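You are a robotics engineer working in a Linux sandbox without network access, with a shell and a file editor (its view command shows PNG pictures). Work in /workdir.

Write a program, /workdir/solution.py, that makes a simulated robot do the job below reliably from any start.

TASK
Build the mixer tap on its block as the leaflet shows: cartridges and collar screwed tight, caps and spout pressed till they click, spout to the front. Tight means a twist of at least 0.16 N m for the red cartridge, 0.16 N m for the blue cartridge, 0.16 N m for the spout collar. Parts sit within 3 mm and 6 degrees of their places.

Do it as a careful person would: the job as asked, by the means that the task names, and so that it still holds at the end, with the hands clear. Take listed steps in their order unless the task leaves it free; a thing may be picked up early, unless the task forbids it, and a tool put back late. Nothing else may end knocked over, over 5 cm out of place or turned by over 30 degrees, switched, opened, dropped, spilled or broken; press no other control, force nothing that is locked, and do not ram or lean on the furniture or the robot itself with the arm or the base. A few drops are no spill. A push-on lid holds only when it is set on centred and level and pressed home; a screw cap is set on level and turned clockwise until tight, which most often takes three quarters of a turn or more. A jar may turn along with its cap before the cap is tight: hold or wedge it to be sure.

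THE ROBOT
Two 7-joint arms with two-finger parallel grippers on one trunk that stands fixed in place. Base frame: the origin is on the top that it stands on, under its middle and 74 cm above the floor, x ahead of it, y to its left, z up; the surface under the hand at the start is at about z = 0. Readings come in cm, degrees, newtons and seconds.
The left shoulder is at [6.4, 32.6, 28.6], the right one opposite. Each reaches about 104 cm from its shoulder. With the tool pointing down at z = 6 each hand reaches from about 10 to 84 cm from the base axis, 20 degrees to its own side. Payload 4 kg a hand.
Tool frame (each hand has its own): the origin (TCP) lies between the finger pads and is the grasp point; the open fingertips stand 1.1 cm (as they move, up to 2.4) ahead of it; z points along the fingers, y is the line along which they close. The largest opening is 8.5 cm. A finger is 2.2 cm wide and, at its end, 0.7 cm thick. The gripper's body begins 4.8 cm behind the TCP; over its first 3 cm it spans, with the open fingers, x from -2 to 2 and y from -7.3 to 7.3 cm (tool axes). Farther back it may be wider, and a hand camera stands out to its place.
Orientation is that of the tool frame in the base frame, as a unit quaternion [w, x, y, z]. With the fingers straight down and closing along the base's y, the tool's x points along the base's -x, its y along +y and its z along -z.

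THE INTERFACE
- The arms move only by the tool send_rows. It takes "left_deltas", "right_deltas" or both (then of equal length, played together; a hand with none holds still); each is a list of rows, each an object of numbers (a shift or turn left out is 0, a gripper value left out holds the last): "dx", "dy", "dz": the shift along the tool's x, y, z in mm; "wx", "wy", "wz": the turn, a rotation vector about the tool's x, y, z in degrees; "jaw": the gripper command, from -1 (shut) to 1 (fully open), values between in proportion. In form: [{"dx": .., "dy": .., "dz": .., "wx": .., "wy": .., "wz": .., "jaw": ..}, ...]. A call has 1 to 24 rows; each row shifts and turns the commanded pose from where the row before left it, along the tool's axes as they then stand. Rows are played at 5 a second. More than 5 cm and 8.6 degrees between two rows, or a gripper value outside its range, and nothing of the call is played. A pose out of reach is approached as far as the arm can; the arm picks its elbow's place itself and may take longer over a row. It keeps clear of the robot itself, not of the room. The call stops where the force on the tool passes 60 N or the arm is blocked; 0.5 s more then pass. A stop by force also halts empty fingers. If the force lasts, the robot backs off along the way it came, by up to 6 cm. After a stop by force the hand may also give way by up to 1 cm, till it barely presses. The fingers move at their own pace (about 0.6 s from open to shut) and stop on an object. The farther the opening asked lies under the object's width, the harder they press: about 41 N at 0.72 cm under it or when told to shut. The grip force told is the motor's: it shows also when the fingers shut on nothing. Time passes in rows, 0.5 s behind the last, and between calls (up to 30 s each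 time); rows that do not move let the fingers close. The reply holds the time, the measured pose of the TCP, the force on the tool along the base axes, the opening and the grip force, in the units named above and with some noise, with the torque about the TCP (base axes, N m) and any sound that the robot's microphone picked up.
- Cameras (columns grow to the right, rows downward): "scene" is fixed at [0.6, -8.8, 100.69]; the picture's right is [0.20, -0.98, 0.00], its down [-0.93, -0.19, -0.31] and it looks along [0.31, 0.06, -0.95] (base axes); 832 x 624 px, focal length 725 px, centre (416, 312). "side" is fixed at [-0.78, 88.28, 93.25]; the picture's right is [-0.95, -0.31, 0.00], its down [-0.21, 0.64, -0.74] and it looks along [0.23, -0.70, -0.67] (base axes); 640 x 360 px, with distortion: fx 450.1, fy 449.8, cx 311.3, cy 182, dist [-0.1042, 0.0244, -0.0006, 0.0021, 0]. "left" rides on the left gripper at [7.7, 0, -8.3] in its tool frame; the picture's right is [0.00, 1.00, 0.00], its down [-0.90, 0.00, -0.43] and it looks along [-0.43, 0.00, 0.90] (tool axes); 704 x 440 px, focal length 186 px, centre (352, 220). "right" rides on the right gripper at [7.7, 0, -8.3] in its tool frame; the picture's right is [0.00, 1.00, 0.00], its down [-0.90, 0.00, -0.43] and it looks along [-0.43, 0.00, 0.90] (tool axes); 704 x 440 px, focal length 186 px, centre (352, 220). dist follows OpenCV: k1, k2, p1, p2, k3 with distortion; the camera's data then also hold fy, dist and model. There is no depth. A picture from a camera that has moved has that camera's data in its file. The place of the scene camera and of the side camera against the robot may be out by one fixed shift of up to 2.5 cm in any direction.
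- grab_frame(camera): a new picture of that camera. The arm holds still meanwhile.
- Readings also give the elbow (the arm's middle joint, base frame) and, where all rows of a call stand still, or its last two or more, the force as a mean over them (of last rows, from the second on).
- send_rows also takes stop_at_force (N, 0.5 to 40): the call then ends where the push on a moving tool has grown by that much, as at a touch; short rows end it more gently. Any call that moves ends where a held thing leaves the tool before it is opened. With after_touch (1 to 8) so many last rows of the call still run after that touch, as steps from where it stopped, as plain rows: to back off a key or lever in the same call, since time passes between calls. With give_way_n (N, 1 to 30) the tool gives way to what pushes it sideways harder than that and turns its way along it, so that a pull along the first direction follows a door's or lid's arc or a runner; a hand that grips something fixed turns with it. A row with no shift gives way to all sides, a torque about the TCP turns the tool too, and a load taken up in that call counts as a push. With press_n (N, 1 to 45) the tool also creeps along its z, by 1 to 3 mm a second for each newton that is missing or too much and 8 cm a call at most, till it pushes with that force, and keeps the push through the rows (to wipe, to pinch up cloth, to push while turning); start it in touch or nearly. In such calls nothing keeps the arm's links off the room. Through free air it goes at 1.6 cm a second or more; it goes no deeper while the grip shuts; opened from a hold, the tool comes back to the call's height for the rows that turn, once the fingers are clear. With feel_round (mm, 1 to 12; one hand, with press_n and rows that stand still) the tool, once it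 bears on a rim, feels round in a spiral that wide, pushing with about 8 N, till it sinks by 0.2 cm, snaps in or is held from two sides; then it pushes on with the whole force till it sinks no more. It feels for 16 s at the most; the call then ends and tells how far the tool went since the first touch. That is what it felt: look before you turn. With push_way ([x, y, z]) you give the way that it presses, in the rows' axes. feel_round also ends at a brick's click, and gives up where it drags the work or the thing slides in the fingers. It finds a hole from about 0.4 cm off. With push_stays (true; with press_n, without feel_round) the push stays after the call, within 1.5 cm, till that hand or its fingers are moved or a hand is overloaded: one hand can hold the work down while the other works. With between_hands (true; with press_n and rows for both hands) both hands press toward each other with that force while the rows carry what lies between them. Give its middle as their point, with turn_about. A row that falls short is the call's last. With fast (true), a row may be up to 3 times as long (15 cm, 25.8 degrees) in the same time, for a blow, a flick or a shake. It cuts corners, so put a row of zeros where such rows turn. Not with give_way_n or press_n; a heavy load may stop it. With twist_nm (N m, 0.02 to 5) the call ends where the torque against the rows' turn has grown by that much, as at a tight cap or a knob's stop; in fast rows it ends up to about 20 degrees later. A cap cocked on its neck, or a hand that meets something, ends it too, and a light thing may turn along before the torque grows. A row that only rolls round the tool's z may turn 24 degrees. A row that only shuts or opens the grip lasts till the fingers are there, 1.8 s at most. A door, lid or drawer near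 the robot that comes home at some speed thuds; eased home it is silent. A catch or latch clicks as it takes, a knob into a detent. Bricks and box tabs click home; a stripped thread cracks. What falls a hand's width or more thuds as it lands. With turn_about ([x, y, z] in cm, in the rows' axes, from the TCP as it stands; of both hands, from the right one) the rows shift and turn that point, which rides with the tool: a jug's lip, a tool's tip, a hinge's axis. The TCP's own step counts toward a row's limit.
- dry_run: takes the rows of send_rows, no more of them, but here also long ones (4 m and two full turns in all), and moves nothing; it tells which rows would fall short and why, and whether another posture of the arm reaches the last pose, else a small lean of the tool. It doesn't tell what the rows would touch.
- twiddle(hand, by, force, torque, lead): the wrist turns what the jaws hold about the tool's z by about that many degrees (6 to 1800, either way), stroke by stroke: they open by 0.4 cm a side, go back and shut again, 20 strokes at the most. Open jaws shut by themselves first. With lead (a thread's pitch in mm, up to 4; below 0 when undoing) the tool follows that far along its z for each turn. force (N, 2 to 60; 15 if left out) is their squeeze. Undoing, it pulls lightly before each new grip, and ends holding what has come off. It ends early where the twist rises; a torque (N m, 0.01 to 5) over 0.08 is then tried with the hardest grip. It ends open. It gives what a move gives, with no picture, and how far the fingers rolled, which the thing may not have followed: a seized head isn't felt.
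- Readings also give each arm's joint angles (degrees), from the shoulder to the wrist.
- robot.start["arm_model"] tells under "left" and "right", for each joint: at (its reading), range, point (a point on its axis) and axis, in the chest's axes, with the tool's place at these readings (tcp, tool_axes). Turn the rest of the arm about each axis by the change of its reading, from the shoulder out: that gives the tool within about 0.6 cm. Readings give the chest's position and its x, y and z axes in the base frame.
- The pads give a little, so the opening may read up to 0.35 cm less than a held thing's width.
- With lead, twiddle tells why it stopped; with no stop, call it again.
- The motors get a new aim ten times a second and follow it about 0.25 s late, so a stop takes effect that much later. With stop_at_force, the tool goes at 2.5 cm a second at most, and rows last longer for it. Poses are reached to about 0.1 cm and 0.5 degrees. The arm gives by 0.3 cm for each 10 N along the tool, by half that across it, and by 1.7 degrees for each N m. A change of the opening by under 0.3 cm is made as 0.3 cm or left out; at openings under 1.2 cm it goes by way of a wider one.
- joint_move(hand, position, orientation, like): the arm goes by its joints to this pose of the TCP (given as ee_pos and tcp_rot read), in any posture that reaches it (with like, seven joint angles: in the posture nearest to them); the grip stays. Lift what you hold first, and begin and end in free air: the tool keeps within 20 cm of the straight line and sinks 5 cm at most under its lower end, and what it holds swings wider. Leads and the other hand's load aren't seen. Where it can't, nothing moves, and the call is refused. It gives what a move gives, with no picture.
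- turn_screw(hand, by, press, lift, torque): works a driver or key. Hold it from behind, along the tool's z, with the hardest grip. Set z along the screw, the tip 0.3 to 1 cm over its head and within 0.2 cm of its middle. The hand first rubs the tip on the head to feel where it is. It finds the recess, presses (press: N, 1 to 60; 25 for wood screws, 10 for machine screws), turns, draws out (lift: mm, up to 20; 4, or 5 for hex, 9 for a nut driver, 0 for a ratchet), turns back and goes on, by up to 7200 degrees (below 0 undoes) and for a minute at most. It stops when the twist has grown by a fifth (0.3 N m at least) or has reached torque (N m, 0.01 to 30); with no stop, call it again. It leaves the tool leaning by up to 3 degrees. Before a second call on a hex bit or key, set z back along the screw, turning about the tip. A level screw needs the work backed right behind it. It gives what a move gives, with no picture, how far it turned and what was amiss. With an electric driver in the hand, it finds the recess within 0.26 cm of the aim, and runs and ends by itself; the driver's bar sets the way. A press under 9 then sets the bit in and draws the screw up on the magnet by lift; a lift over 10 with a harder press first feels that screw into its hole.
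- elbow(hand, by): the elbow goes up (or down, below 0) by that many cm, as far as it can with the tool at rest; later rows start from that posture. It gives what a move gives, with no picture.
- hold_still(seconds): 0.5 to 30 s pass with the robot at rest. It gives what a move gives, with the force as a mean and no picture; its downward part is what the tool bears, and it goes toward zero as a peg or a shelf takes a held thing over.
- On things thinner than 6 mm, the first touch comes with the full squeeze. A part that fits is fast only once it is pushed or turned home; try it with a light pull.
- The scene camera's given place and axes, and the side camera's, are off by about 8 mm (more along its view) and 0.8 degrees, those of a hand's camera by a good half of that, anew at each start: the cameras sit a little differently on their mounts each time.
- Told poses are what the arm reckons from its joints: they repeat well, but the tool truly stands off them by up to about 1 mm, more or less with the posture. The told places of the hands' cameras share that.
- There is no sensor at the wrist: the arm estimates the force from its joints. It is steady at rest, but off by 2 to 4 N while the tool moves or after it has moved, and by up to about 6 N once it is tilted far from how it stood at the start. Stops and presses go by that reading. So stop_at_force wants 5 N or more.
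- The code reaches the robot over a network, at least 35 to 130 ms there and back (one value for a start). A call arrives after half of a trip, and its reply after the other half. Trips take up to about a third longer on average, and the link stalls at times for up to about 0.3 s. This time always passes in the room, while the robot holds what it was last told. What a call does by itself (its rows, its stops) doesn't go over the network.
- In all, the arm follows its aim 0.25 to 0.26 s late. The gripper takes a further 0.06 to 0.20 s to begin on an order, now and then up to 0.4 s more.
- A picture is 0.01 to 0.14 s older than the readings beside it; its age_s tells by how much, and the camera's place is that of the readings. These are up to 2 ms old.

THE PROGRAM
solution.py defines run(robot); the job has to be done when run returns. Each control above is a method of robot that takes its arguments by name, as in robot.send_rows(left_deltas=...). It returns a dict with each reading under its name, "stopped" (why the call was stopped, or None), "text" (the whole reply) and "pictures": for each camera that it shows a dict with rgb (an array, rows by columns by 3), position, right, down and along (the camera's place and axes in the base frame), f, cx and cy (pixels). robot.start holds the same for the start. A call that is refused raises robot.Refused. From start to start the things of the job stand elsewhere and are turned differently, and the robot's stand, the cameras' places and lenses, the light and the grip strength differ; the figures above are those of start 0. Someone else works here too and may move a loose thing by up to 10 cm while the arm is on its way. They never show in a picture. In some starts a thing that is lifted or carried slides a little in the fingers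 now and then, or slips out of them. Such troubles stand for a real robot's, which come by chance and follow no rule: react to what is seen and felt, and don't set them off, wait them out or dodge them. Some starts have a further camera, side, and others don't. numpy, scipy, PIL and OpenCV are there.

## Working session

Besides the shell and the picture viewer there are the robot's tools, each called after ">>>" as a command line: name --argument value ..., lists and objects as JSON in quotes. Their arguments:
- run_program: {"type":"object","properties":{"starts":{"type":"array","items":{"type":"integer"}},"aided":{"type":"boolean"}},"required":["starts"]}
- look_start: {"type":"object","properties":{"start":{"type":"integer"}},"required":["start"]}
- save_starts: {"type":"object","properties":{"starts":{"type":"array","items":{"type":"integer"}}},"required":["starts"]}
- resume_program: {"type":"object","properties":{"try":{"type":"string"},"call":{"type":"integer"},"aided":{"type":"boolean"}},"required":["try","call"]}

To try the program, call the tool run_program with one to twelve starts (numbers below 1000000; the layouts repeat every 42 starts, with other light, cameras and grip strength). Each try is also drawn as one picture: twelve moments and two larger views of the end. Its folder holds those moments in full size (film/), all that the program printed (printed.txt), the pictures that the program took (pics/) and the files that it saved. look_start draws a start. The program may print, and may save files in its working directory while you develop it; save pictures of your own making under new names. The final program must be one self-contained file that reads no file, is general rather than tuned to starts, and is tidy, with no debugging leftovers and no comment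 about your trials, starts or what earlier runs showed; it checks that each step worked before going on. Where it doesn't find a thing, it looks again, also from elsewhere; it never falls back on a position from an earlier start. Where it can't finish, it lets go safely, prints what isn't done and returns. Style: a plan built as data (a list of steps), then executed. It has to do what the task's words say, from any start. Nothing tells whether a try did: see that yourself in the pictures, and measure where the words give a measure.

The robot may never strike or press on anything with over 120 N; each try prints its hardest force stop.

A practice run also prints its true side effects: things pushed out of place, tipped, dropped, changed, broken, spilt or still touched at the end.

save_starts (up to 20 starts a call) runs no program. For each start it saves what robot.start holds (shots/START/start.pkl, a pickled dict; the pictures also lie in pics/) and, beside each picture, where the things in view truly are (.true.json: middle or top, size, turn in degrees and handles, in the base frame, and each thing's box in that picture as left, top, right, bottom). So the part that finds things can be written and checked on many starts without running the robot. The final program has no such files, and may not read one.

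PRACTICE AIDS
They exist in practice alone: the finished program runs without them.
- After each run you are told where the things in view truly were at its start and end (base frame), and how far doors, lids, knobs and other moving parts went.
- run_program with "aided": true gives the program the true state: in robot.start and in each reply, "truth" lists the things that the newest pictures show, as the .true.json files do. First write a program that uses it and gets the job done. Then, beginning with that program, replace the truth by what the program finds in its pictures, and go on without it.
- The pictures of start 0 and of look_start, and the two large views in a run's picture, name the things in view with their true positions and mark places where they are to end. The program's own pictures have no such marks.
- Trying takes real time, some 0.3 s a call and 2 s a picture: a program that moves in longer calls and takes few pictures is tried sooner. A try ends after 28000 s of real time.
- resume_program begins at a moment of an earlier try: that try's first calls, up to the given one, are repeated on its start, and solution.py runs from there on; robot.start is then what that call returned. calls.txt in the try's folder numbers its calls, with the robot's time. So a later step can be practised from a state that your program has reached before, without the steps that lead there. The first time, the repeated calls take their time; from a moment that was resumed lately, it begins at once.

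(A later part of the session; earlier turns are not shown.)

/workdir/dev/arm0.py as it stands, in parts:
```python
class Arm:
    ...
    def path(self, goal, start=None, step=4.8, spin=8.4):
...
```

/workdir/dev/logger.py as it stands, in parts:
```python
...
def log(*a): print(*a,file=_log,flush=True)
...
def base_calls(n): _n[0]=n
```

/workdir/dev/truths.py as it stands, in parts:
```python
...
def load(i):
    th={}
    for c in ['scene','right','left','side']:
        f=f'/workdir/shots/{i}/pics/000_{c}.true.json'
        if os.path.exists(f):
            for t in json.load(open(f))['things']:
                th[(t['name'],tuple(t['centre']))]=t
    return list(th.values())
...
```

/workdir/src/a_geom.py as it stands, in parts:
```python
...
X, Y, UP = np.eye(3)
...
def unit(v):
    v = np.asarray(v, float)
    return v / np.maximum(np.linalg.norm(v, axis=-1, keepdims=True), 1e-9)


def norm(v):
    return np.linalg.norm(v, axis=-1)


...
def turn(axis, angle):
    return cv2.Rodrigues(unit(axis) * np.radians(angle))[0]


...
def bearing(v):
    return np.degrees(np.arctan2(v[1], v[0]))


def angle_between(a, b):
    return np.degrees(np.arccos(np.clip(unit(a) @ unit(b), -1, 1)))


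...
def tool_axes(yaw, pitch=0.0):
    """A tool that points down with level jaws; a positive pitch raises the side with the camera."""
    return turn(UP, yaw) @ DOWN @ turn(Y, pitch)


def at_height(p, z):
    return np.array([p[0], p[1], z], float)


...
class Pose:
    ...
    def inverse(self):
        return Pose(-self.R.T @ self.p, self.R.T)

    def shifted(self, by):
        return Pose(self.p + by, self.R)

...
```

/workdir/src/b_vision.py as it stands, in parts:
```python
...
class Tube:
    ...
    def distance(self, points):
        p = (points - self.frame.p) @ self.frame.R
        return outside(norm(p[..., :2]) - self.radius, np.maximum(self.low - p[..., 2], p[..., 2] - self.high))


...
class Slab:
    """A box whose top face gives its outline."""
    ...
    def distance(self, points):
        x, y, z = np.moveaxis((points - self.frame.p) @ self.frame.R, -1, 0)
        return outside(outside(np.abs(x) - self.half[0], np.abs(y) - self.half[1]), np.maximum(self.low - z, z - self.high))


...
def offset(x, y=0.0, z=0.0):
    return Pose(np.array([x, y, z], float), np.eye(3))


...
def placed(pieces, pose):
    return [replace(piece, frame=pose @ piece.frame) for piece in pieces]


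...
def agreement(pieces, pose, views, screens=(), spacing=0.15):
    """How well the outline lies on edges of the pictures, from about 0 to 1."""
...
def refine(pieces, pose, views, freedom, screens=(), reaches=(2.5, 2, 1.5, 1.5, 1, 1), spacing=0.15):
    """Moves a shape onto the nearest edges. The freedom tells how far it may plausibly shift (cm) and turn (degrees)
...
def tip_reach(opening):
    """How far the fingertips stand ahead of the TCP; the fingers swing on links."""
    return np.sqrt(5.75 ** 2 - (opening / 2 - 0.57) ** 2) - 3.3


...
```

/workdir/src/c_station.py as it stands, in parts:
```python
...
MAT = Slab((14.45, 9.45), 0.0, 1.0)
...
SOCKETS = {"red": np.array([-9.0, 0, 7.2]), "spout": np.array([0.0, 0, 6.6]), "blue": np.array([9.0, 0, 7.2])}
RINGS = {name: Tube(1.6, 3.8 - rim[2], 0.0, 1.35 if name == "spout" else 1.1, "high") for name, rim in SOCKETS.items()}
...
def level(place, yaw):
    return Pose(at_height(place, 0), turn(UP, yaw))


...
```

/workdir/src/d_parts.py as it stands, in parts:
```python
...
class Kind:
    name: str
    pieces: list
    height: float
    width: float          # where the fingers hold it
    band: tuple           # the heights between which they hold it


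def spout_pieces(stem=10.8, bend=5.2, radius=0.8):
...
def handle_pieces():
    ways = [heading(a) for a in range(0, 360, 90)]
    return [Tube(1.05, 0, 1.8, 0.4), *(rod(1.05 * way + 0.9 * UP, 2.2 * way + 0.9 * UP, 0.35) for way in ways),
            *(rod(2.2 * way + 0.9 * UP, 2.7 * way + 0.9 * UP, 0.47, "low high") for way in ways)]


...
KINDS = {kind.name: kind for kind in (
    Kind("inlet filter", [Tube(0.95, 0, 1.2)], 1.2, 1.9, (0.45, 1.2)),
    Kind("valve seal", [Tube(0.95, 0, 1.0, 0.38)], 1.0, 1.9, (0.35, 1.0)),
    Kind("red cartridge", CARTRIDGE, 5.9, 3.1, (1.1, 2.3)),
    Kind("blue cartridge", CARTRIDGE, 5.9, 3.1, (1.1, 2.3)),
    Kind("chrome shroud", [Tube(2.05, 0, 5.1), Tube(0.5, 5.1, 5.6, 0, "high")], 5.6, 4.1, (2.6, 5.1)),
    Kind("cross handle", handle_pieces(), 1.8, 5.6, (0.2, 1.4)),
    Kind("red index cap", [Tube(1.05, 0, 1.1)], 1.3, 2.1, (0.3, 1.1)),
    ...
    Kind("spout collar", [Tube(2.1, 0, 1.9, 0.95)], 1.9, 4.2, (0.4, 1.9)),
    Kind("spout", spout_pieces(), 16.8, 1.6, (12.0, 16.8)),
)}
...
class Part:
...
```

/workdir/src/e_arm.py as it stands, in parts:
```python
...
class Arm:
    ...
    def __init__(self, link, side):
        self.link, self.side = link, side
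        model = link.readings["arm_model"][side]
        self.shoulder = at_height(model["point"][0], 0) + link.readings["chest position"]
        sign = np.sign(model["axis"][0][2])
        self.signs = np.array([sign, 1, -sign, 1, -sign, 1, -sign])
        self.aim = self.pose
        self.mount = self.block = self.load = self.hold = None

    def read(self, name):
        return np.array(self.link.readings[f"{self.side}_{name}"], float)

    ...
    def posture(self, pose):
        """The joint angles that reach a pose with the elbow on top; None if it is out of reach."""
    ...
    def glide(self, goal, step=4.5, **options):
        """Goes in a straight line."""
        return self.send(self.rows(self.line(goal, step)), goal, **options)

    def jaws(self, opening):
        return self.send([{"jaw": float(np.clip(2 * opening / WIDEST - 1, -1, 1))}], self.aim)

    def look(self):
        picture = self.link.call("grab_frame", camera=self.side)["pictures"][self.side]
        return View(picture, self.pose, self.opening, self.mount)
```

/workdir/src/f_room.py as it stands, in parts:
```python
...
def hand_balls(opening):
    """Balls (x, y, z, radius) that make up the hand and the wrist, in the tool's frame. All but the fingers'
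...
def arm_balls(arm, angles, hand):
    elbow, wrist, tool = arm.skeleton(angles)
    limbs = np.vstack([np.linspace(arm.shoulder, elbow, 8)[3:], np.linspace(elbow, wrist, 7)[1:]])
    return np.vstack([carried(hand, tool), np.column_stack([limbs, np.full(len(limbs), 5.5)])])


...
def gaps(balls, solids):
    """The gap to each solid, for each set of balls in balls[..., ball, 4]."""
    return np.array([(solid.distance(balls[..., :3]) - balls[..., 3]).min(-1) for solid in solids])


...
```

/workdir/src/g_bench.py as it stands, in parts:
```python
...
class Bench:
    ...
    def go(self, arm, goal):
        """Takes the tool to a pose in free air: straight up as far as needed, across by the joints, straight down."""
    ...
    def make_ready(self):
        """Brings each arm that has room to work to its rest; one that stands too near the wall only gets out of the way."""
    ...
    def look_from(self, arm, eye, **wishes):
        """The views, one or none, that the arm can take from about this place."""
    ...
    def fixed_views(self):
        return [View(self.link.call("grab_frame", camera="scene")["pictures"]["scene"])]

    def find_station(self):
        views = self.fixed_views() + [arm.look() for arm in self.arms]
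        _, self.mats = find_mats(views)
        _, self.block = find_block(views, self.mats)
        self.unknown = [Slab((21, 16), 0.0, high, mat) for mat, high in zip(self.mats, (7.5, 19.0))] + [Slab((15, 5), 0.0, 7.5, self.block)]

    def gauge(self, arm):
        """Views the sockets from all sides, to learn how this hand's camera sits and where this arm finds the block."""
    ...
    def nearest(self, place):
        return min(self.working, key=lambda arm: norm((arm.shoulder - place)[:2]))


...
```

```bash
cd /workdir; cat src/g_bench.py; for f in dev/base.py dev/logger.py dev/mk.sh dev/lg.sh dev/x.py dev/fake.py; do echo "#### $f"; cat $f; done
```

```text
# ----------------------------------------------------------------------------------------------
# The bench: what is known of it, and safe ways to move over it
# ----------------------------------------------------------------------------------------------

CAMERA = np.array([7.7, 0.0, -8.3])
CEILING = 27.0


class Bench:
    def __init__(self, robot):
        self.link = Link(robot)
        self.arms = [Arm(self.link, side) for side in ("left", "right")]
        self.working, self.parts, self.unknown = [], [], []
        self.mats = self.block = None
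        self.dice = np.random.default_rng(0)

    def solids(self, arm=None, but=None):
        """Everything that stays in an arm's way, which a working arm does not."""
        solids = fixtures(self.mats, self.block, self.arms) + self.unknown
        solids += [piece for part in self.parts if part is not but and not part.held for piece in part.pieces]
        return solids + [piece for other in self.arms if other not in self.working and other is not arm for piece in arm_pieces(other)]

    def hand(self, arm):
        balls = hand_balls(arm.opening)
        return np.vstack([balls, load_balls(placed(arm.load.kind.pieces, arm.hold))]) if arm.load else balls

    # Moving

    def go(self, arm, goal):
        """Takes the tool to a pose in free air: straight up as far as needed, across by the joints, straight down."""
        hand = self.hand(arm)
        solids, ways = self.solids(arm), []
        for other in self.working:
            if other is not arm:
                if gaps(sweep(arm, arm.angles, arm.posture(goal), hand), arm_pieces(other)).min() < 10:
                    self.rest(other)
                solids += arm_pieces(other)
        for height in np.arange(min(arm.aim.p[2], goal.p[2]), CEILING + 1, 2.5):
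            up, over = (Pose(at_height(pose.p, max(height, pose.p[2])), pose.R) for pose in (arm.aim, goal))
            start, end = arm.angles if up.p[2] <= arm.aim.p[2] + 0.2 else arm.posture(up), arm.posture(over)
            if start is not None and end is not None:
                ways.append((gaps(sweep(arm, start, end, hand), solids).min(), up, over))
                if ways[-1][0] > 2.0:
                    break
        gap, up, over = max(ways, key=lambda way: way[0], default=(0, None, None))
        if gap < 0.7:
            raise NoWay("there is no clear way")
        if up.p[2] > arm.aim.p[2] + 0.2:
            unhindered(arm.glide(up))
        unhindered(arm.swing_to(over))
        if over.p[2] > goal.p[2]:
            unhindered(arm.glide(goal))

    def resting_pose(self, arm):
        away = np.sign(arm.shoulder[1]) * 55
        return Pose(at_height(arm.shoulder + 32 * heading(away), 24), tool_axes(away + 180))

    def rest(self, arm):
        goal = self.resting_pose(arm)
        if norm(arm.pose.p - goal.p) > 3:
            self.go(arm, goal)

    def creep(self, arm, merit, toward=None):
        """Moves by the joints in short clear hops for as long as the merit of the posture grows."""
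        hand = self.hand(arm)
        solids = self.solids(arm) + [piece for other in self.working for piece in arm_pieces(other)]
        for _ in range(15):
            start = arm.angles
            room = min(gaps(arm_balls(arm, start, hand), solids).min() - 0.3, 1.5)
            hops = self.dice.uniform(-18, 18, (300, 7))
            if toward is not None:
                ahead = (toward - start) * min(1, 70 / np.abs(toward - start).max())
                hops = np.vstack([ahead, ahead + 0.7 * hops, 0.5 * ahead + hops, hops])
            ends = [start + hop for hop in hops if (np.abs(start + hop) < arm.LIMITS).all() and start[3] + hop[3] > 30]
            ends = sorted((end for end in ends if merit(end) > merit(start) + 2), key=merit, reverse=True)
            for end in ends:
                tool = arm.skeleton(end)[2]
                if 18 < tool.p[2] < 42 and gaps(sweep(arm, start, end, hand), solids).min() > room:
                    unhindered(arm.swing_to(tool, end))
                    break
            else:
                return

    def make_ready(self):
        """Brings each arm that has room to work to its rest; one that stands too near the wall only gets out of the way."""
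        station = middle_of(self.mats)
        for arm in self.arms:
            if station.inverse()(arm.shoulder)[0] < -10:
                goal = arm.posture(self.resting_pose(arm))
                self.creep(arm, lambda angles: -norm((angles - goal) * [1, 1, 1, 1, 1, 1, 0.5]) if norm(angles - goal) > 25 else 0, goal)
                self.rest(arm)
                self.working.append(arm)
            else:
                def out_of_the_way(angles):
                    ahead, aside, _ = station.inverse()(arm_balls(arm, angles, hand_balls(WIDEST)[:9])[:, :3]).T
                    return -norm(np.maximum(56 - aside * np.sign(arm.shoulder[1]), 0)) - norm(np.maximum(ahead - 22, 0))
                self.creep(arm, out_of_the_way)

    # Looking

    def vantage(self, arm, eye, pitches=(20, 5, -12), roll=None):
        """A clear pose of the tool with the camera at this place, or as little above it as can be."""
        hand, solids = self.hand(arm), self.solids(arm)
        roll = arm.angles[6] if roll is None else roll
        options = []
        for rise, (rank, pitch), yaw in itertools.product((0, 2, 4, 7, 10, 14), enumerate(pitches), range(0, 360, 20)):
            axes = tool_axes(yaw, pitch)
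            pose = Pose(eye + rise * UP - axes @ CAMERA, axes)
            angles = arm.posture(pose) if pose.p[2] < CEILING else None
            if angles is not None:
                options.append((rise + rank + abs(angles[6] - roll) / 30, pose, angles))
        for _, pose, angles in sorted(options, key=lambda option: option[0]):
            column = np.vstack([carried(hand, pose.shifted(rise * UP)) for rise in np.arange(0, max(20 - pose.p[2], 1), 4)])
            if gaps(np.vstack([column, arm_balls(arm, angles, hand)]), solids).min() > 2.1:
                return pose

    def look_from(self, arm, eye, **wishes):
        """The views, one or none, that the arm can take from about this place."""
        pose = self.vantage(arm, eye, **wishes)
        if pose is None:
            return []
        try:
            self.go(arm, pose)
        except NoWay:
            return []
        return [arm.look()]

    def fixed_views(self):
        return [View(self.link.call("grab_frame", camera="scene")["pictures"]["scene"])]

    def find_station(self):
        views = self.fixed_views() + [arm.look() for arm in self.arms]
        _, self.mats = find_mats(views)
        _, self.block = find_block(views, self.mats)
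        self.unknown = [Slab((21, 16), 0.0, high, mat) for mat, high in zip(self.mats, (7.5, 19.0))] + [Slab((15, 5), 0.0, 7.5, self.block)]

    def gauge(self, arm):
        """Views the sockets from all sides, to learn how this hand's camera sits and where this arm finds the block."""
        views = self.look_from(arm, at_height(self.block.p, 27), roll=-130)
        self.block = seek_block(views, self.block, 4, 10)
        self.block = max((self.block, self.block @ level((0, 0), 180)), key=lambda block: label_score(block, views))
        for along, height, roll in ((-7, 19, -130), (4, 21, -45), (7, 19, 45), (-4, 22, 130)):
            eye = self.block([along, 0, height])
            outward = unit(at_height(eye - arm.shoulder, 0))
            views += self.look_from(arm, eye + 6 * turn(UP, -roll) @ outward, pitches=(0, -12), roll=roll)
        arm.mount, self.block = calibrate(views, self.block)
        arm.block = self.block

    def nearest(self, place):
        return min(self.working, key=lambda arm: norm((arm.shoulder - place)[:2]))


def unhindered(reply):
    if reply["stopped"]:
        raise Trouble(f"a move was stopped: {reply['stopped']}")
#### dev/base.py
import os, sys, json, pickle, time, glob
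os.environ['OPENBLAS_NUM_THREADS']='1'
sys.path.insert(0,'/workdir/dev')
for _f in sorted(glob.glob('/workdir/src/*.py')):
    exec(compile(open(_f).read(),_f,'exec'))
from sheet import sheet
np.set_printoptions(precision=2,suppress=True,linewidth=200)
def load_views(run,pick=lambda d:True,mounts={}):
    out=[]
    for d in pickle.load(open(f'/workdir/runs/{run}/views.pkl','rb')):
        if not pick(d): continue
        d=dict(d); d['rgb']=cv2.imread(f"/workdir/runs/{run}/pics/{d['file']}")[...,::-1].copy()
        v=View(d,Pose(*d['tool']) if 'tool' in d else None,d.get('opening'),mounts.get(d['cam'])); v.meta={k:x for k,x in d.items() if k!='rgb'}; out.append(v)
    return out
def draw(view,items,centre=None,half=60,zoom=4,gain=1.0,mask=True):
    im=np.clip(view.rgb[...,::-1].astype('f')*gain,0,255).astype(np.uint8)
    if mask: im[...,1][(view.free==0)&(cv2.dilate(view.free,np.ones((3,3)))>0)]=160
    c=np.round(view.project(centre)).astype(int) if centre is not None else np.array(im.shape[1::-1])//2
    hw=(half,half) if np.isscalar(half) else half
    o=c-hw
    M=np.float32([[zoom,0,-(o[0]-.5)*zoom-.5],[0,zoom,-(o[1]-.5)*zoom-.5]])
    im=cv2.warpAffine(im,M,(int(2*hw[0]*zoom),int(2*hw[1]*zoom)),flags=cv2.INTER_CUBIC)
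    for k,(pieces,pose,*rest) in enumerate(items):
        _,uv,_,_=outline(pieces,pose,view,0.2,*rest)
        for p in uv@M[:,:2].T+M[:,2]:
            cv2.circle(im,(int(p[0]*8),int(p[1]*8)),7,[(0,255,0),(255,0,255),(0,255,255)][k%3],-1,cv2.LINE_AA,3)
    return im
def tru(run): return json.load(open(f'/workdir/runs/{run}/truth.json'))
from scipy.spatial import cKDTree
def at(x,y=0,z=0): return Pose(np.array([x,y,z],float),np.eye(3))
def vec_pose(v): return Pose(np.array(v[:3],float),cv2.Rodrigues(np.radians(np.array(v[3:6],float)))[0])
def icp(build,x0,reaches=(5,3,2,1.5,1.2),prior=None,quiet=False):
    """build(x) -> list of (pieces, pose, view); fits x to the edges"""
    x=np.array(x0,float)
    for reach in reaches:
        obs=[]
        for pieces,pose,v in build(x):
            _,uv,n,w=outline(pieces,pose,v,0.15); o,c=edge_offsets(v,uv,n,reach); k=c>0.3
            obs.append((uv[k]+o[k,None]*n[k],n[k],np.sqrt(c*w)[k]))
        def res(x):
            r=[]
            for (pieces,pose,v),(p,pn,w) in zip(build(x),obs):
                _,uv,n,ww=(a[0] for a in outlines(pieces,v,pose.p[None],pose.R[None],0.1))
                uv,n=uv[ww>0],n[ww>0]
                if not len(p): continue
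                i=cKDTree(np.c_[uv,3*doubled(n)]).query(np.c_[p,3*doubled(pn)])[1]
                d=((p-uv[i])*n[i]).sum(1)*np.sign((n[i]*pn).sum(1)); r.append(d*w)
            if prior is not None: r.append((x-x0)/prior)
            return np.concatenate(r)
        for it in range(2):
            r=res(x); J=np.stack([np.clip((res(x+e*0.02)-r)/0.02,-60,60) for e in np.eye(len(x))],1)
            w=1/(1+(r/(0.35*reach))**2)
            if prior is not None: w[-len(x):]=1
            x=x-np.linalg.solve((J.T*w)@J+1e-3*np.eye(len(x)),(J.T*w)@r)
        if not quiet: print(reach,'rms',np.sqrt(np.mean(np.minimum(r,2)**2)).round(3),'med',np.median(abs(r)).round(3),len(r))
    return x
#### dev/logger.py

import time, json, pickle, os
np.set_printoptions(precision=2,suppress=True,linewidth=200)
_log=open('log.txt','w')
def log(*a): print(*a,file=_log,flush=True)
_call=Link.call; _n=[0]; VIEWS=[]; TAG=['']; LINK=[None]
def _logged(s,control,**k):
    LINK[0]=s; t=time.time()
    try: r=_call(s,control,**k)
    except Trouble as e:
        _n[0]+=1; log(_n[0],'REFUSED',str(e)[:300]); raise
    _n[0]+=1
    h=k.get('hand') or k.get('camera') or ('left' if 'left_deltas' in k else 'right')
    if control=='grab_frame':
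        p=r['pictures'][h]; d={a:v for a,v in p.items() if a!='rgb'}; d['cam']=h; d['tag']=TAG[0]; d['n']=_n[0]; d['truth']=r.get('truth')
        d['file']=sorted((f for f in os.listdir('pics') if f.endswith(h+'.png')),key=lambda f:int(f.split('_')[0]))[-1]
        if h in('left','right'):
            L=s.readings; d['tool']=(np.array(L[h+'_ee_pos']),Rotation.from_quat(np.roll(L[h+'_tcp_rot'],-1)).as_matrix()); d['opening']=L[h+'_opening']
        VIEWS.append(d); pickle.dump(VIEWS,open('views.pkl','wb')); log(_n[0],'pic',TAG[0],d['file'])
    elif control=='dry_run': log(_n[0],'dry',r['text'][:200].replace('\n',' | '))
    else:
        extra=[l for l in r['text'].split('\n') if not l.startswith(('t:','left_','right_','chest','stops so far','hardest press','stopped')) and 'allow a turn' not in l]
        o={a:v for a,v in k.items() if a not in('hand','left_deltas','right_deltas','position','orientation','like')}
        log(_n[0],h[0],control[:5],o or '','t',r['t'],r[h+'_ee_pos'],'F',r[h+'_contact_force'],'Tz',r[h+'_torque'][2],'o',r[h+'_opening'],round(r[h+'_grasp_force']),*(['q',np.round(r[h+'_joint angles']).astype(int)] if control=='joint_move' else []),(r['stopped'] or '').replace('; the commanded pose is now the measured one',''),*extra)
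    return r
Link.call=_logged
def base_calls(n): _n[0]=n
#### dev/mk.sh
cd /workdir; cat src/*.py dev/logger.py "$@" > solution.py; python3 -c "import ast;ast.parse(open('solution.py').read())"
#### dev/lg.sh
# compact log of the newest run (or $1), from call $2 on
cd /workdir; r=${1:-$(ls -t runs | head -1)}; [ "$r" = "-" ] && r=$(ls -t runs | head -1); echo $r
sed -e 's/ (right hand)//;s/ (left hand)//;s/the force on the tool changed by as much as was asked; the commanded pose now lies on the row.s line, as far along as the tool got/TOUCH/;s/send_ //' runs/$r/log.txt | awk -v n=${2:-0} '{ if ($1+0>=n && $1 ~ /^[0-9]+$/) on=1; if (on||n==0) print }' | grep -v "${3:-^zzz}" | cut -c1-420
#### dev/x.py
def run(robot):
    json.dump(robot.start.get('truth'),open('truth.json','w')); b=Bench(robot); TAG[0]='start'; b.find_station(); b.make_ready(); TAG[0]='scene'; b.fixed_views()
    info={}
    for arm in b.working:
        TAG[0]='calib'; b.gauge(arm); log('mount',arm.mount.p,np.degrees(cv2.Rodrigues(arm.mount.R)[0].ravel()),'block',b.block.p,bearing(b.block.R[:,0]))
        info[arm.side]=(arm.mount.p,arm.mount.R,arm.block.p,arm.block.R)
        for k,mat in enumerate(b.mats):
            if b.nearest(mat.p) is not arm: continue
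            TAG[0]=f'high{k}'
            for x,y in ((-6,5),(8,5),(8,-6)) if k else ((0,0),): b.look_from(arm,mat([x,y,30]))
            if k: b.unknown[1]=Slab((21,16),0,7.5,mat); b.unknown.append(Slab((9,3.5),0,19,mat@offset(6.3,-6.1)))
            TAG[0]=f'low{k}'
            for x,y in ((12,-6),(0,-6),(-12,-6),(-12,6),(0,6),(12,6)): b.look_from(arm,mat([x,y,22]))
    info['mats']=[(m.p,m.R) for m in b.mats]; pickle.dump(info,open('info.pkl','wb')); print(time.process_time())
#### dev/fake.py
exec(open('/workdir/dev/base.py').read())
class Fake:
    """kinematic stand-in for checking the start-up offline"""
    class Refused(Exception): pass
    def __init__(s,i): s.start=pickle.load(open(f'/workdir/shots/{i}/start.pkl','rb')); s.r=dict(s.start,stopped=None); s.n=0
    def grab_frame(s,camera): return {'pictures':s.start['pictures']}
    def joint_move(s,hand,position,orientation,like):
        s.r=dict(s.r); s.r[hand+'_ee_pos']=position; s.r[hand+'_tcp_rot']=orientation; s.r[hand+'_joint angles']=like; s.n+=1; return s.r
    def send_rows(s,**k): s.n+=1; return s.r
if __name__=='__main__':
  for i in [3,35,45]:
    f=Fake(i); b=Bench(f); b.find_station(); t=time.time()
    try: b.make_ready()
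    except Trouble as e: print('TROUBLE',e)
    print(i,f.n,len(b.working),round(time.time()-t,1),*([b.arms[0].pose.p,b.arms[0].angles,middle_of(b.mats).inverse()(np.array([*b.arms[0].skeleton(b.arms[0].angles)[:2],b.arms[0].pose.p]))] if len(b.working)<2 else []),end=' | ')
```

View /workdir/start0/pics/000_scene.png

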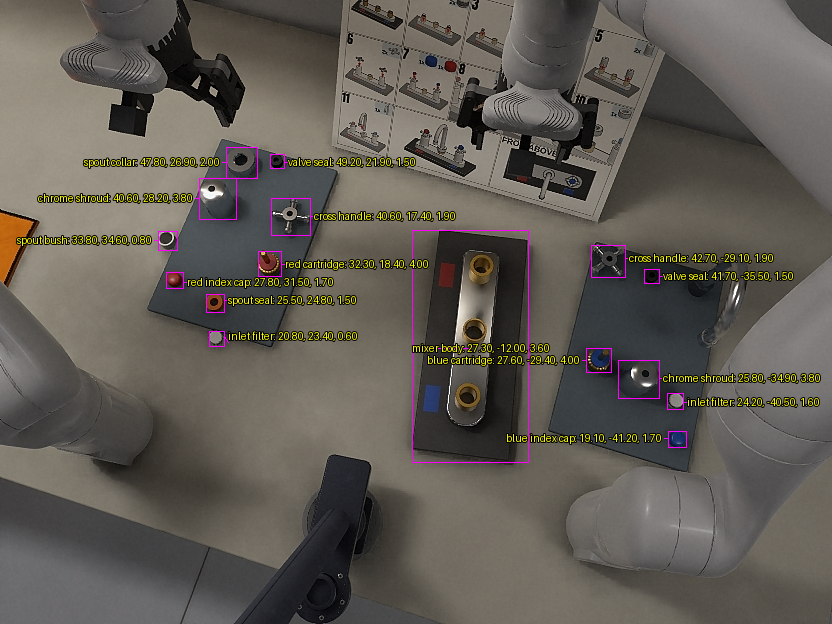

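```bash
cd /workdir; ls runs; ls dev/out; cat dev/sheet.py dev/truths.py dev/t4.py dev/v.py dev/w.py; python3 -c "
import json
for t in json.load(open('runs/011_start0/truth.json')): print(t)
"
```

```text
004_start0
005_start0
005_start1
005_start11
005_start5
006_start0
006_start3
006_start35
006_start9
007_start0
008_start0
009_start0
010_start0
011_start0
011_start3
011_start35
011_start5
012_start1
012_start11
012_start14
012_start19
012_start28
012_start35
012_start45
012_start6
012_start8
a.jpg
a.png
b.jpg
l004.png
l006.png
l009.png
ls.png
sheet0.jpg
sheet1.jpg
sheet2.jpg
sheet3.jpg
import sys, cv2, numpy as np, os
def sheet(files, cols, out, scale=1.0, labels=None):
    ims=[]
    for i,f in enumerate(files):
        im=cv2.imread(f) if isinstance(f,str) else f
        if im is None: im=np.zeros((100,100,3),np.uint8)
        im=cv2.resize(im,None,fx=scale,fy=scale,interpolation=cv2.INTER_AREA if scale<1 else cv2.INTER_CUBIC)
        cv2.putText(im,labels[i] if labels else str(i),(5,18),0,0.6,(0,255,255),2)
        ims.append(im)
    h=max(i.shape[0] for i in ims); w=max(i.shape[1] for i in ims)
    rows=(len(ims)+cols-1)//cols
    S=np.zeros((rows*h,cols*w,3),np.uint8)
    for i,im in enumerate(ims):
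        r,c=divmod(i,cols); S[r*h:r*h+im.shape[0],c*w:c*w+im.shape[1]]=im
    cv2.imwrite(out,S)
if __name__=='__main__':
    for k in range(4):
        ids=list(range(k*12,min(46,k*12+12)))
        sheet([f'shots/{i}/pics/000_scene.png' for i in ids],4,f'dev/out/sheet{k}.jpg',0.6,[str(i) for i in ids])
import json, glob, os
def load(i):
    th={}
    for c in ['scene','right','left','side']:
        f=f'/workdir/shots/{i}/pics/000_{c}.true.json'
        if os.path.exists(f):
            for t in json.load(open(f))['things']:
                th[(t['name'],tuple(t['centre']))]=t
    return list(th.values())
if __name__=='__main__':
    for i in list(range(46))+[78]:
        T=load(i)
        if not T: continue
        b=[t for t in T if t['name']=='mixer body'][0]
        print(i,len(T),'body',b['centre'][:2],b['yaw'],'|','; '.join(f"{t['name']} t{t['tilt']} z{t['foot_top_z']}" for t in T if t['tilt']>2))
    names=set()
    for i in range(46):
        for t in load(i): names.add((t['name'],tuple(t['size']), tuple(sorted(t.keys()))))
    for n in sorted(names): print(n[:2], [k for k in n[2] if k not in ('box','centre','foot_top_z','name','size','tilt','yaw')])
exec(open('/workdir/dev/base.py').read())
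M=pickle.load(open('dev/mounts2.pkl','rb'))
def rod(a,b,r,rims=''):
    a,b=np.array(a,float),np.array(b,float); return Tube(r,0,norm(b-a),0,rims,Pose(a,swing(UP,b-a)))
def spout(H,R,r,zo,ro,lo,hr,hz):
    a=np.radians(np.linspace(0,180,13)); pts=[[R-R*np.cos(t),0,H+R*np.sin(t)] for t in a]
    return [Tube(hr,1,hz,0,'low high'),Tube(r,hz,H,0,'')]+[rod(p,q,r) for p,q in zip(pts,pts[1:])]+[Tube(r,zo+lo,H,0,'',at(2*R)),Tube(ro,zo,zo+lo,0,'low high',at(2*R))]
for run in ('006_start0',):
    V=load_views(run,lambda d:d['tag']=='survey',{c:vec_pose(M[run,c][3:9]) for c in ('left','right')})
    V=[V[2],V[3],V[4],V[5]]
    def tri(uvs):
        return least_squares(lambda p:np.concatenate([V[i].project(p)-np.array(uv) for i,uv in uvs.items()]),[40,-40,10]).x
    s=lambda x,y,k:((x-669*k)/.95,(y-418)/.95)
    print('holder top',tri({2:s(1112,565,1),3:s(1858,566,2)}),'outlet',tri({2:s(1108,622,1),3:s(1886,623,2)}),'apex',tri({2:s(1157,588,1),3:s(1975,590,2)}))
    def build(x): return [(spout(*x[3:]),Pose(np.array([x[0],x[1],0]),turn(UP,x[2])),v) for v in V]
    x=icp(build,[41.3,-42.6,173,11.8,5.4,.9,8.5,1.05,1.5,1.4,4.2],(5,4,3,2,1.5),np.array([3,3,5,2,2,.2,2,.1,.3,.3,1]),quiet=True); print(x)
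    sheet([draw(v,[(p,P)],P([4,0,11]),(90,60),3.5,1.4) for p,P,v in build(x)[1:]],3,'dev/out/a.jpg')
exec(open('/workdir/dev/base.py').read())
import sys
# usage: v.py run half_w half_h zoom cols n n n ...   (crop round the fingertips)
run=sys.argv[1]; hw,hh,zoom,cols=int(sys.argv[2]),int(sys.argv[3]),float(sys.argv[4]),int(sys.argv[5]); sel=sys.argv[6:]
V=load_views(run,lambda d:str(d['n']) in sel or any(s in d['tag'] for s in sel if not s.isdigit()))
sheet([draw(v,[],v.tool([0,0,2.5]) if v.tool else np.array([27,-12,5.]),(hw,hh),zoom,1.2) for v in V],cols,'dev/out/a.jpg',1,[f"{v.meta['n']} {v.meta['tag']}" for v in V])
exec(open('/workdir/dev/base.py').read())
import sys
# usage: w.py run x,y,z half zoom cols n n n ...   (crop round a point)
run=sys.argv[1]; P=np.array(eval(sys.argv[2]),float); hw,zoom,cols=int(sys.argv[3]),float(sys.argv[4]),int(sys.argv[5]); sel=sys.argv[6:]
V=load_views(run,lambda d:str(d['n']) in sel or any(s in d['tag'] for s in sel if not s.isdigit()))
sheet([draw(v,[],P,hw,zoom,1.3,False) for v in V],cols,'dev/out/a.jpg',1,[f"{v.meta['n']} {v.meta['tag']}" for v in V])
{'name': 'mixer body', 'centre': [27.3, -12.0, 3.6], 'size': [32.0, 13.0, 7.2], 'yaw': -176.0, 'tilt': 0, 'foot_top_z': [0.0, 7.2]}
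{'name': 'inlet filter', 'centre': [20.8, 23.4, 0.6], 'size': [1.9, 1.9, 1.2], 'yaw': 156.0, 'tilt': 0, 'foot_top_z': [0.0, 1.2]}
{'name': 'valve seal', 'centre': [49.2, 21.9, 1.5], 'size': [1.9, 1.9, 1.0], 'yaw': 45.0, 'tilt': 0, 'foot_top_z': [1.0, 2.0]}
{'name': 'chrome shroud', 'centre': [40.6, 28.2, 3.8], 'size': [4.1, 4.1, 5.6], 'yaw': 54.0, 'tilt': 0, 'foot_top_z': [1.0, 6.6]}
{'name': 'cross handle', 'centre': [40.6, 17.4, 1.9], 'size': [5.6, 5.6, 1.8], 'yaw': 2.0, 'tilt': 0, 'foot_top_z': [1.0, 2.8]}
{'name': 'inlet filter', 'centre': [24.2, -40.5, 1.6], 'size': [1.9, 1.9, 1.2], 'yaw': 151.0, 'tilt': 0, 'foot_top_z': [1.0, 2.2]}
{'name': 'valve seal', 'centre': [41.7, -35.5, 1.5], 'size': [1.9, 1.9, 1.0], 'yaw': 10.0, 'tilt': 0, 'foot_top_z': [1.0, 2.0]}
{'name': 'chrome shroud', 'centre': [25.8, -34.9, 3.8], 'size': [4.1, 4.1, 5.6], 'yaw': 56.0, 'tilt': 0, 'foot_top_z': [1.0, 6.6]}
{'name': 'cross handle', 'centre': [42.7, -29.1, 1.9], 'size': [5.6, 5.6, 1.8], 'yaw': 47.0, 'tilt': 0, 'foot_top_z': [1.0, 2.8]}
{'name': 'spout seal', 'centre': [25.5, 24.8, 1.5], 'size': [2.4, 2.4, 1.0], 'yaw': -18.0, 'tilt': 0, 'foot_top_z': [1.0, 2.0]}
{'name': 'spout bush', 'centre': [33.8, 34.6, 0.8], 'size': [2.4, 2.4, 1.6], 'yaw': 177.0, 'tilt': 0, 'foot_top_z': [0.0, 1.6]}
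{'name': 'red cartridge', 'centre': [32.3, 18.4, 4.0], 'size': [3.1, 3.1, 5.9], 'yaw': 84.0, 'tilt': 0, 'foot_top_z': [1.0, 6.9]}
{'name': 'red index cap', 'centre': [27.8, 31.5, 1.7], 'size': [2.1, 2.1, 1.3], 'yaw': -113.0, 'tilt': 0, 'foot_top_z': [1.0, 2.3]}
{'name': 'blue cartridge', 'centre': [27.6, -29.4, 4.0], 'size': [3.1, 3.1, 5.9], 'yaw': 84.0, 'tilt': 0, 'foot_top_z': [1.0, 6.9]}
{'name': 'blue index cap', 'centre': [19.1, -41.2, 1.7], 'size': [2.1, 2.1, 1.3], 'yaw': -15.0, 'tilt': 0, 'foot_top_z': [1.0, 2.3]}
{'name': 'spout collar', 'centre': [47.8, 26.9, 2.0], 'size': [4.2, 4.2, 1.9], 'yaw': 84.0, 'tilt': 0, 'foot_top_z': [1.0, 2.9]}
```

```bash
cd /workdir; python3 - <<'E'
import sys; sys.path.insert(0,'dev')
from truths import load
import collections
d=collections.defaultdict(list)
for i in range(46):
    for t in load(i):
        if t['name']!='mixer body' and t['tilt']>2: d[t['name']].append((int(t['tilt']),i))
for k,v in d.items(): print(k,' '.join(f'{a}@{b}' for a,b in sorted(v)))
E
```

```text
cross handle 12@15 12@35 13@1 13@43 15@11 21@41 23@23 24@22 26@34 27@4 27@8 28@12 29@29 29@30 29@37
spout seal 29@3 29@18 29@38 29@45 31@7 32@5 33@33 34@32 35@20 37@28 39@16 40@1 40@43 43@19 90@11 90@35 90@39
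spout bush 29@10 29@17 30@12 30@15 31@19 31@37 33@27 34@18 34@26 34@40 35@32 90@1 90@7 90@14 90@25 90@30 90@35 90@41 90@43
red cartridge 90@3 90@5 90@45
valve seal 37@20 37@28 38@19 39@12 40@37 42@24 43@28 44@41 90@4 90@6 90@11 90@14 90@19 90@20 90@21 90@34 90@40 90@40
chrome shroud 16@10 90@5 90@5 90@7 90@7 90@8 90@9 90@9 90@15 90@21 90@22 90@23 90@26 90@26 90@28 90@31 90@35 90@37 90@41 90@41
inlet filter 42@12 46@31 50@16 50@26 53@28 90@6 90@14 90@27 90@29 90@32 90@37 90@41 180@11 180@19 180@21 180@34
blue cartridge 90@6 90@14 90@18
```

```bash
cd /workdir; python3 - <<'E'
import re
s=open('src/d_parts.py').read()
s=s.replace('''    band: tuple           # the heights between which they hold it
''','''    band: tuple           # the heights between which they hold it
    spins: tuple = tuple(range(0, 360, 10))
''')
s=s.replace('''handle_pieces(), 1.8, 5.6, (0.2, 1.4))''','''handle_pieces(), 1.8, 3.2, (0.25, 1.4), (45, 135, 225, 315))''')
s=s.replace('''16.8, 1.6, (12.0, 16.8))''','''16.8, 1.6, (10.6, 13.0), (0, 180))''')
open('src/d_parts.py','w').write(s)
s=open('src/e_arm.py').read()
s=s.replace('''    def jaws(self''','''    def home_in(self, goal):
        """Goes in a straight line, and then makes up for what the readings say is still missing."""
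        reply = self.glide(goal)
        for _ in range(3):
            if reply["stopped"] or norm(goal.p - self.pose.p) < 0.025:
                break
            reply = self.glide(Pose(self.aim.p + goal.p - self.pose.p, goal.R @ self.pose.R.T @ self.aim.R))
        return reply

    def nudge(self, by, step=4.5, **options):
        return self.glide(self.aim.shifted(by), step, **options)

    def jaws(self''')
open('src/e_arm.py','w').write(s)
E
cat > src/h_grip.py <<'E'


# ----------------------------------------------------------------------------------------------
# Choosing a grip
# ----------------------------------------------------------------------------------------------

@dataclass
class Grip:
    tool: Pose            # where the tool stands when the fingers shut
    opening: float        # with which they come
    way: np.ndarray       # from there to where the hand waits above the part


def ways_to_hold(kind, pitches, for_fitting):
    """Poses of the tool in a part's own frame, each with a cost. For fitting, the fingers leave the part's foot free."""
    low, high = kind.band
    tip = tip_reach(kind.width)
    line = np.linspace(low, high, 21)[:, None] * UP
    asides = (0,) if len(kind.spins) < 8 else (0, -0.35, 0.35, -0.65, 0.65)
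    for pitch, aside, deeper in itertools.product(pitches, asides, (0, -0.2, 0.15, 0.35, 0.7, -0.45)):
        axes = tool_axes(0, pitch)
        depth = (high - low) / 2 * np.cos(np.radians(pitch)) + deeper
        tool = Pose((low + high) / 2 * UP - axes @ [aside, 0, tip - depth], axes)
        x, _, z = tool.inverse()(line).T
        touched = np.mean((np.abs(x) < 1.0) & (z < tip)) * (high - low)
        too_low = low - tool([[-1.1, 0, tip], [1.1, 0, tip]])[:, 2].min()
        if touched > 0.36 and not (for_fitting and too_low > 0.12):
            yield 2 * (1 - touched / (high - low)) + abs(aside) + abs(pitch) / 30 + 0.3 * abs(deeper), tool


def near(solids, place, reach):
    return [solid for solid in solids if solid.distance(place) < reach]


def hand_gaps(tools, balls, solids, shift=(0, 0, 0)):
    """The least gap between the hand and the solids, for each pose of the tool."""
    points = balls[:, :3] @ np.array([tool.R.T for tool in tools]) + (np.array([tool.p for tool in tools]) + shift)[:, None]
    return np.min([(solid.distance(points) - balls[:, 3]).min(-1) for solid in solids], axis=0)


def choose_grip(bench, arm, part, pitches, for_fitting, suits=lambda hold: True):
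    """The best grip that is clear of everything else, or None."""
    kind, axis = part.kind, part.pose.axis
    frame = part.pose
    if len(kind.spins) > 8 and angle_between(axis, UP) > 3:
        frame = Pose(frame.p, turn(UP, bearing(axis)) @ turn(Y, angle_between(axis, UP)))
    options = []
    for cost, tool in ways_to_hold(kind, pitches, for_fitting):
        for spin in kind.spins:
            pose = frame @ level((0, 0), spin) @ tool
            if abs(pose.R[2, 1]) < 0.55 and pose.axis[2] < -0.25:
                options.append((cost + 1 + pose.axis[2] + 2 * abs(pose.R[2, 1]), pose))
    options.sort(key=lambda option: option[0])
    solids = bench.solids(arm, but=part)
    ground = [solid for solid in solids if isinstance(solid, Slab) and solid.high <= MAT.high and solid.frame.axis[2] > 0.99]
    others = near([solid for solid in solids if not any(solid is slab for slab in ground)], part.middle, 30)
    ground = [replace(slab, half=np.add(slab.half, 0.08)) for slab in ground]
    best = (np.inf, None)
    for start in range(0, len(options), 360):
        costs, tools = zip(*options[start:start + 360])
        if costs[0] > best[0]:
            break
        for margin, slanted in itertools.product((1.3, 0.7), (False, True)):
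            ways = np.array([-3.5 * tool.axis if slanted else 3.5 * UP for tool in tools])
            balls = hand_balls(kind.width + margin)
            keep = np.flatnonzero(np.minimum(hand_gaps(tools, balls, ground), hand_gaps(tools, hand_balls(kind.width), ground)) > 0.12)
            room = np.full(len(tools), np.inf)
            for share in (0, 0.3, 0.6, 1):
                if len(keep):
                    room[keep] = np.minimum(room[keep], hand_gaps([tools[k] for k in keep], balls, others, share * ways[keep]))
                    keep = keep[room[keep] > 0.15]
            for k in keep:
                cost = costs[k] + 1.3 - margin + 0.05 * slanted + 1.5 * max(0, 1 - room[k])
                angles = arm.posture(tools[k]) if cost < best[0] else None
                if angles is None:
                    continue
                cost += abs(angles[6]) / 400 + abs(angles[6] - arm.angles[6]) / 1000
                if (cost < best[0] and all(arm.posture(tools[k].shifted(ways[k] + rise * UP)) is not None for rise in (0, 10))
                        and gaps(arm_balls(arm, angles, balls[:9]), solids).min() > 0.3 and suits(tools[k].inverse() @ part.pose)):
                    best = cost, Grip(tools[k], kind.width + margin, ways[k])
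    return best[1]
E
cat > dev/aid.py <<'E'

def truth_parts(T):
    out=[]
    for t in T:
        if t['name'] in KINDS:
            k=KINDS[t['name']]; out.append(Part(k,Pose(np.array([*t['centre'][:2],t['foot_top_z'][0]]),turn(UP,t['yaw']))))
    return out
def tlog(arm,*names):
    TAG[0]+='.'; v=arm.look(); TAG[0]=TAG[0][:-1]
    for t in VIEWS[-1]['truth'] or []:
        if t['name'] in names and abs(t['centre'][0]-arm.pose.p[0])<4 and abs(t['centre'][1]-arm.pose.p[1])<4: log('   truth',t['name'],t['centre'],'yaw',t['yaw'],'tilt',t['tilt'],t['foot_top_z'])
    return v
def save(b,name):
    L=b.link; b.link=None
    for a in b.arms: a.link=None
    import io
    d=dict(mats=[(m.p,m.R) for m in b.mats],block=(b.block.p,b.block.R),parts=[(p.kind.name,p.pose.p,p.pose.R,p.held) for p in b.parts],
        arms=[dict(mount=a.mount and (a.mount.p,a.mount.R),block=a.block and (a.block.p,a.block.R),aim=(a.aim.p,a.aim.R),hold=a.hold and (a.hold.p,a.hold.R),load=a.load and b.parts.index(a.load),working=a in b.working) for a in b.arms],model=START['arm_model'],n=_n[0])
    pickle.dump(d,open(name+'.state','wb')); log('SAVED',name,'after call',_n[0])
    b.link=L
    for a in b.arms: a.link=L
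def restore(robot,d):
    robot.start['arm_model']=d['model']; START.update(robot.start); b=Bench(robot); base_calls(d['n'])
    P=lambda x: x and Pose(np.array(x[0]),np.array(x[1]))
    b.mats=[P(m) for m in d['mats']]; b.block=P(d['block']); b.parts=[Part(KINDS[n],P((p,R)),h) for n,p,R,h in d['parts']]
    for a,s in zip(b.arms,d['arms']):
        a.mount,a.block,a.aim,a.hold=P(s['mount']),P(s['block']),P(s['aim']),P(s['hold']); a.load=None if s['load'] is None else b.parts[s['load']]
        if s['working']: b.working.append(a)
    return b
START={}
def begin(robot):
    START.update(robot.start); json.dump(robot.start.get('truth'),open('truth.json','w')); b=Bench(robot); TAG[0]='start'; b.find_station(); b.make_ready()
    for arm in b.working: TAG[0]='calib'; b.gauge(arm)
    TAG[0]='scene'; b.fixed_views(); return b
def close_look(b,arm,part):
    V=[]
    u=unit(at_height(part.middle-arm.shoulder,0))
    for a in (-70,70): V+=b.look_from(arm,at_height(part.middle+7*turn(UP,a)@u,15))
    p0=part.pose; scr=[pc for q in b.parts if q is not part and norm(q.middle-part.middle)<12 for pc in q.pieces]
    part.pose=refine(part.kind.pieces,part.pose,V,(.3,.3,0,0,0,3*(len(part.kind.spins)<8)),scr)
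    log('close',part.kind.name,'moved',part.pose.p-p0.p,'agree',round(agreement(part.kind.pieces,part.pose,V,scr),2))
def pick(b,arm,part,squeeze=0.8):
    TAG[0]='near '+part.kind.name; close_look(b,arm,part)
    g=choose_grip(b,arm,part,(0,),True)
    arm.jaws(g.opening); b.go(arm,g.tool.shifted(g.way)); arm.home_in(g.tool.shifted(.35*g.way)); arm.nudge(-.35*g.way)
    log('grip miss',arm.pose.p-g.tool.p); arm.jaws(part.kind.width-squeeze)
    arm.load,part.held=part,True; arm.hold=arm.pose.inverse()@part.pose; log('hold',arm.hold.p); arm.hold.p[1]=0
    TAG[0]='grip '+part.kind.name; tlog(arm,part.kind.name); arm.nudge(5*UP)
def fit_hold(arm,view):
    R=view.tool.R; P=view.tool@arm.hold
    F=[[*.15*R[:,0],0,0,0],[*.03*R[:,1],0,0,0],[*.01*R[:,2],0,0,0],[0,0,0,*1*R[:,1]]]
    Q=refine(arm.load.kind.pieces,P,[view],F); h=view.tool.inverse()@Q
    log('in hand',h.p,'was',arm.hold.p,'tilt',angle_between(h.axis,arm.hold.axis).round(1),'agree',round(agreement(arm.load.kind.pieces,Q,[view]),2)); return h
def hover(b,arm,name,z,spins=range(0,360,15),roll=0,lift=3,fit=True):
    """part's foot to z over the socket"""
    part=arm.load; opts=[]
    for s in spins:
        P=arm.block@Pose(at_height(SOCKETS[name],z),turn(UP,s)); T=P@arm.hold.inverse(); q=arm.posture(T)
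        if q is not None and gaps(arm_balls(arm,q,hand_balls(arm.opening)[:9]),b.solids(arm)).min()>1: opts.append((abs(q[6]-roll),s,P))
    P=min(opts)[2]; b.go(arm,(P@arm.hold.inverse()).shifted(lift*UP))
    TAG[0]='over '+part.kind.name; v=tlog(arm,part.kind.name)
    if fit:
        h=fit_hold(arm,v); arm.hold=Pose(h.p,arm.hold.R)
        rim=arm.block(SOCKETS[name]); ring=refine([RINGS[name]],offset(*rim),[v],(.2,.2,0,0,0,0),placed(part.kind.pieces,v.tool@arm.hold),spacing=.1); log('socket off',ring.p-rim)
    arm.home_in((P@arm.hold.inverse()).shifted(.7*UP)); return P@arm.hold.inverse()
def release(b,arm,by=1.0,z=None):
    part=arm.load; part.pose=arm.pose@arm.hold
    if z is not None: part.pose.p[2]=z
    arm.jaws(part.kind.width+by); arm.load=None; part.held=False; TAG[0]='left '+part.kind.name; tlog(arm,part.kind.name); arm.nudge(4*UP); tlog(arm,part.kind.name)
E
cat > dev/x.py <<'E'
def run(robot):
    b=begin(robot); b.parts=truth_parts(VIEWS[-1]['truth']); log(len(b.parts))
    b.unknown=[Slab((9,3.5),0,19,b.mats[1]@offset(6.3,-6.1))]
    used=[]
    def get(name,side):
        p=max((p for p in b.parts if p.kind.name==name and p not in used),key=lambda p:p.pose.p[1]*(1 if side=='red' else -1)); used.append(p); return b.nearest(p.pose.p),p
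    for name,z in (('inlet filter',4),('valve seal',5.2)):
        for side in ('red','blue'):
            arm,p=get(name,side); pick(b,arm,p,.3); T=hover(b,arm,side,7.2-p.kind.band[0]+.1); arm.nudge(-.7*UP); log('miss',arm.pose.p-T.p,'socket',arm.block(SOCKETS[side])); release(b,arm,.7,z)
    arm,p=get('red cartridge','red'); pick(b,arm,p); T=hover(b,arm,'red',7.0,roll=-140); save(b,'cart')
    arm.nudge(-2*UP,.2,stop_at_force=7); tlog(arm,'red cartridge')
E
sh dev/mk.sh dev/aid.py dev/x.py
```

```text
(no output)
```

>>> run_program --starts '[2]' --aided true

```text
start 2: the program crashed; ended at 161 s after 78 calls; force stops 0; side effects: none; picture: runs/013_start2/film.png
truly, at the start (base frame, cm): mixer body middle [30.2, -19.6, 3.6], turned -15.0 degrees; inlet filter middle [31.3, 13.0, 1.6], turned -100.0 degrees; valve seal middle [19.1, 24.3, 0.5], turned -35.0 degrees; chrome shroud middle [33.3, 18.1, 3.8], turned -96.0 degrees; cross handle middle [38.2, 8.3, 1.9], turned -92.0 degrees; inlet filter middle [43.5, -45.9, 1.6], turned 153.0 degrees; valve seal middle [22.9, -42.8, 1.5], turned 176.0 degrees; chrome shroud middle [44.8, -38.8, 3.8], turned -16.0 degrees; cross handle middle [36.0, -45.1, 1.9], turned -21.0 degrees; spout seal middle [22.3, 6.7, 1.5], turned -138.0 degrees; spout bush middle [25.1, 13.3, 1.8], turned 41.0 degrees; red cartridge middle [30.2, 7.7, 4.0], turned 88.0 degrees; red index cap middle [23.0, 18.9, 1.7], turned 88.0 degrees; blue cartridge middle [27.5, -38.3, 4.0], turned 82.0 degrees; blue index cap middle [18.5, -48.1, 1.7], turned 82.0 degrees; spout collar middle [45.0, 17.2, 2.0], turned 88.0 degrees
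truly, at the end (base frame, cm): mixer body middle [30.2, -19.6, 3.6], turned -15.0 degrees; inlet filter middle [21.5, -17.3, 4.6], turned -92.0 degrees; valve seal middle [19.1, 24.3, 0.5], turned -35.0 degrees; chrome shroud middle [33.3, 18.1, 3.8], turned -96.0 degrees; cross handle middle [38.2, 8.3, 1.9], turned -92.0 degrees; inlet filter middle [43.5, -45.9, 1.6], turned 153.0 degrees; valve seal middle [22.9, -42.8, 1.5], turned 176.0 degrees; chrome shroud middle [44.8, -38.8, 3.8], turned -16.0 degrees; cross handle middle [36.0, -45.1, 1.9], turned -21.0 degrees; spout seal middle [22.3, 6.7, 1.5], turned -138.0 degrees; spout bush middle [25.1, 13.3, 1.8], turned 41.0 degrees; red cartridge middle [30.2, 7.7, 4.0], turned 88.0 degrees; red index cap middle [23.0, 18.9, 1.7], turned 88.0 degrees; blue cartridge middle [27.5, -38.3, 4.0], turned 82.0 degrees; blue index cap middle [18.5, -48.1, 1.7], turned 82.0 degrees; spout collar middle [45.0, 17.2, 2.0], turned 88.0 degrees
Traceback (most recent call last):
  File "solution.py", line 1131, in run
    arm,p=get(name,side); pick(b,arm,p,.3); T=hover(b,arm,side,7.2-p.kind.band[0]+.1); arm.nudge(-.7*UP); log('miss',arm.pose.p-T.p,'socket',arm.block(SOCKETS[side])); release(b,arm,.7,z)
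                          ~~~~^^^^^^^^^^^^
  File "solution.py", line 1098, in pick
    arm.jaws(g.opening); b.go(arm,g.tool.shifted(g.way)); arm.home_in(g.tool.shifted(.35*g.way)); arm.nudge(-.35*g.way)
             ^^^^^^^^^
AttributeError: 'NoneType' object has no attribute 'opening'
```

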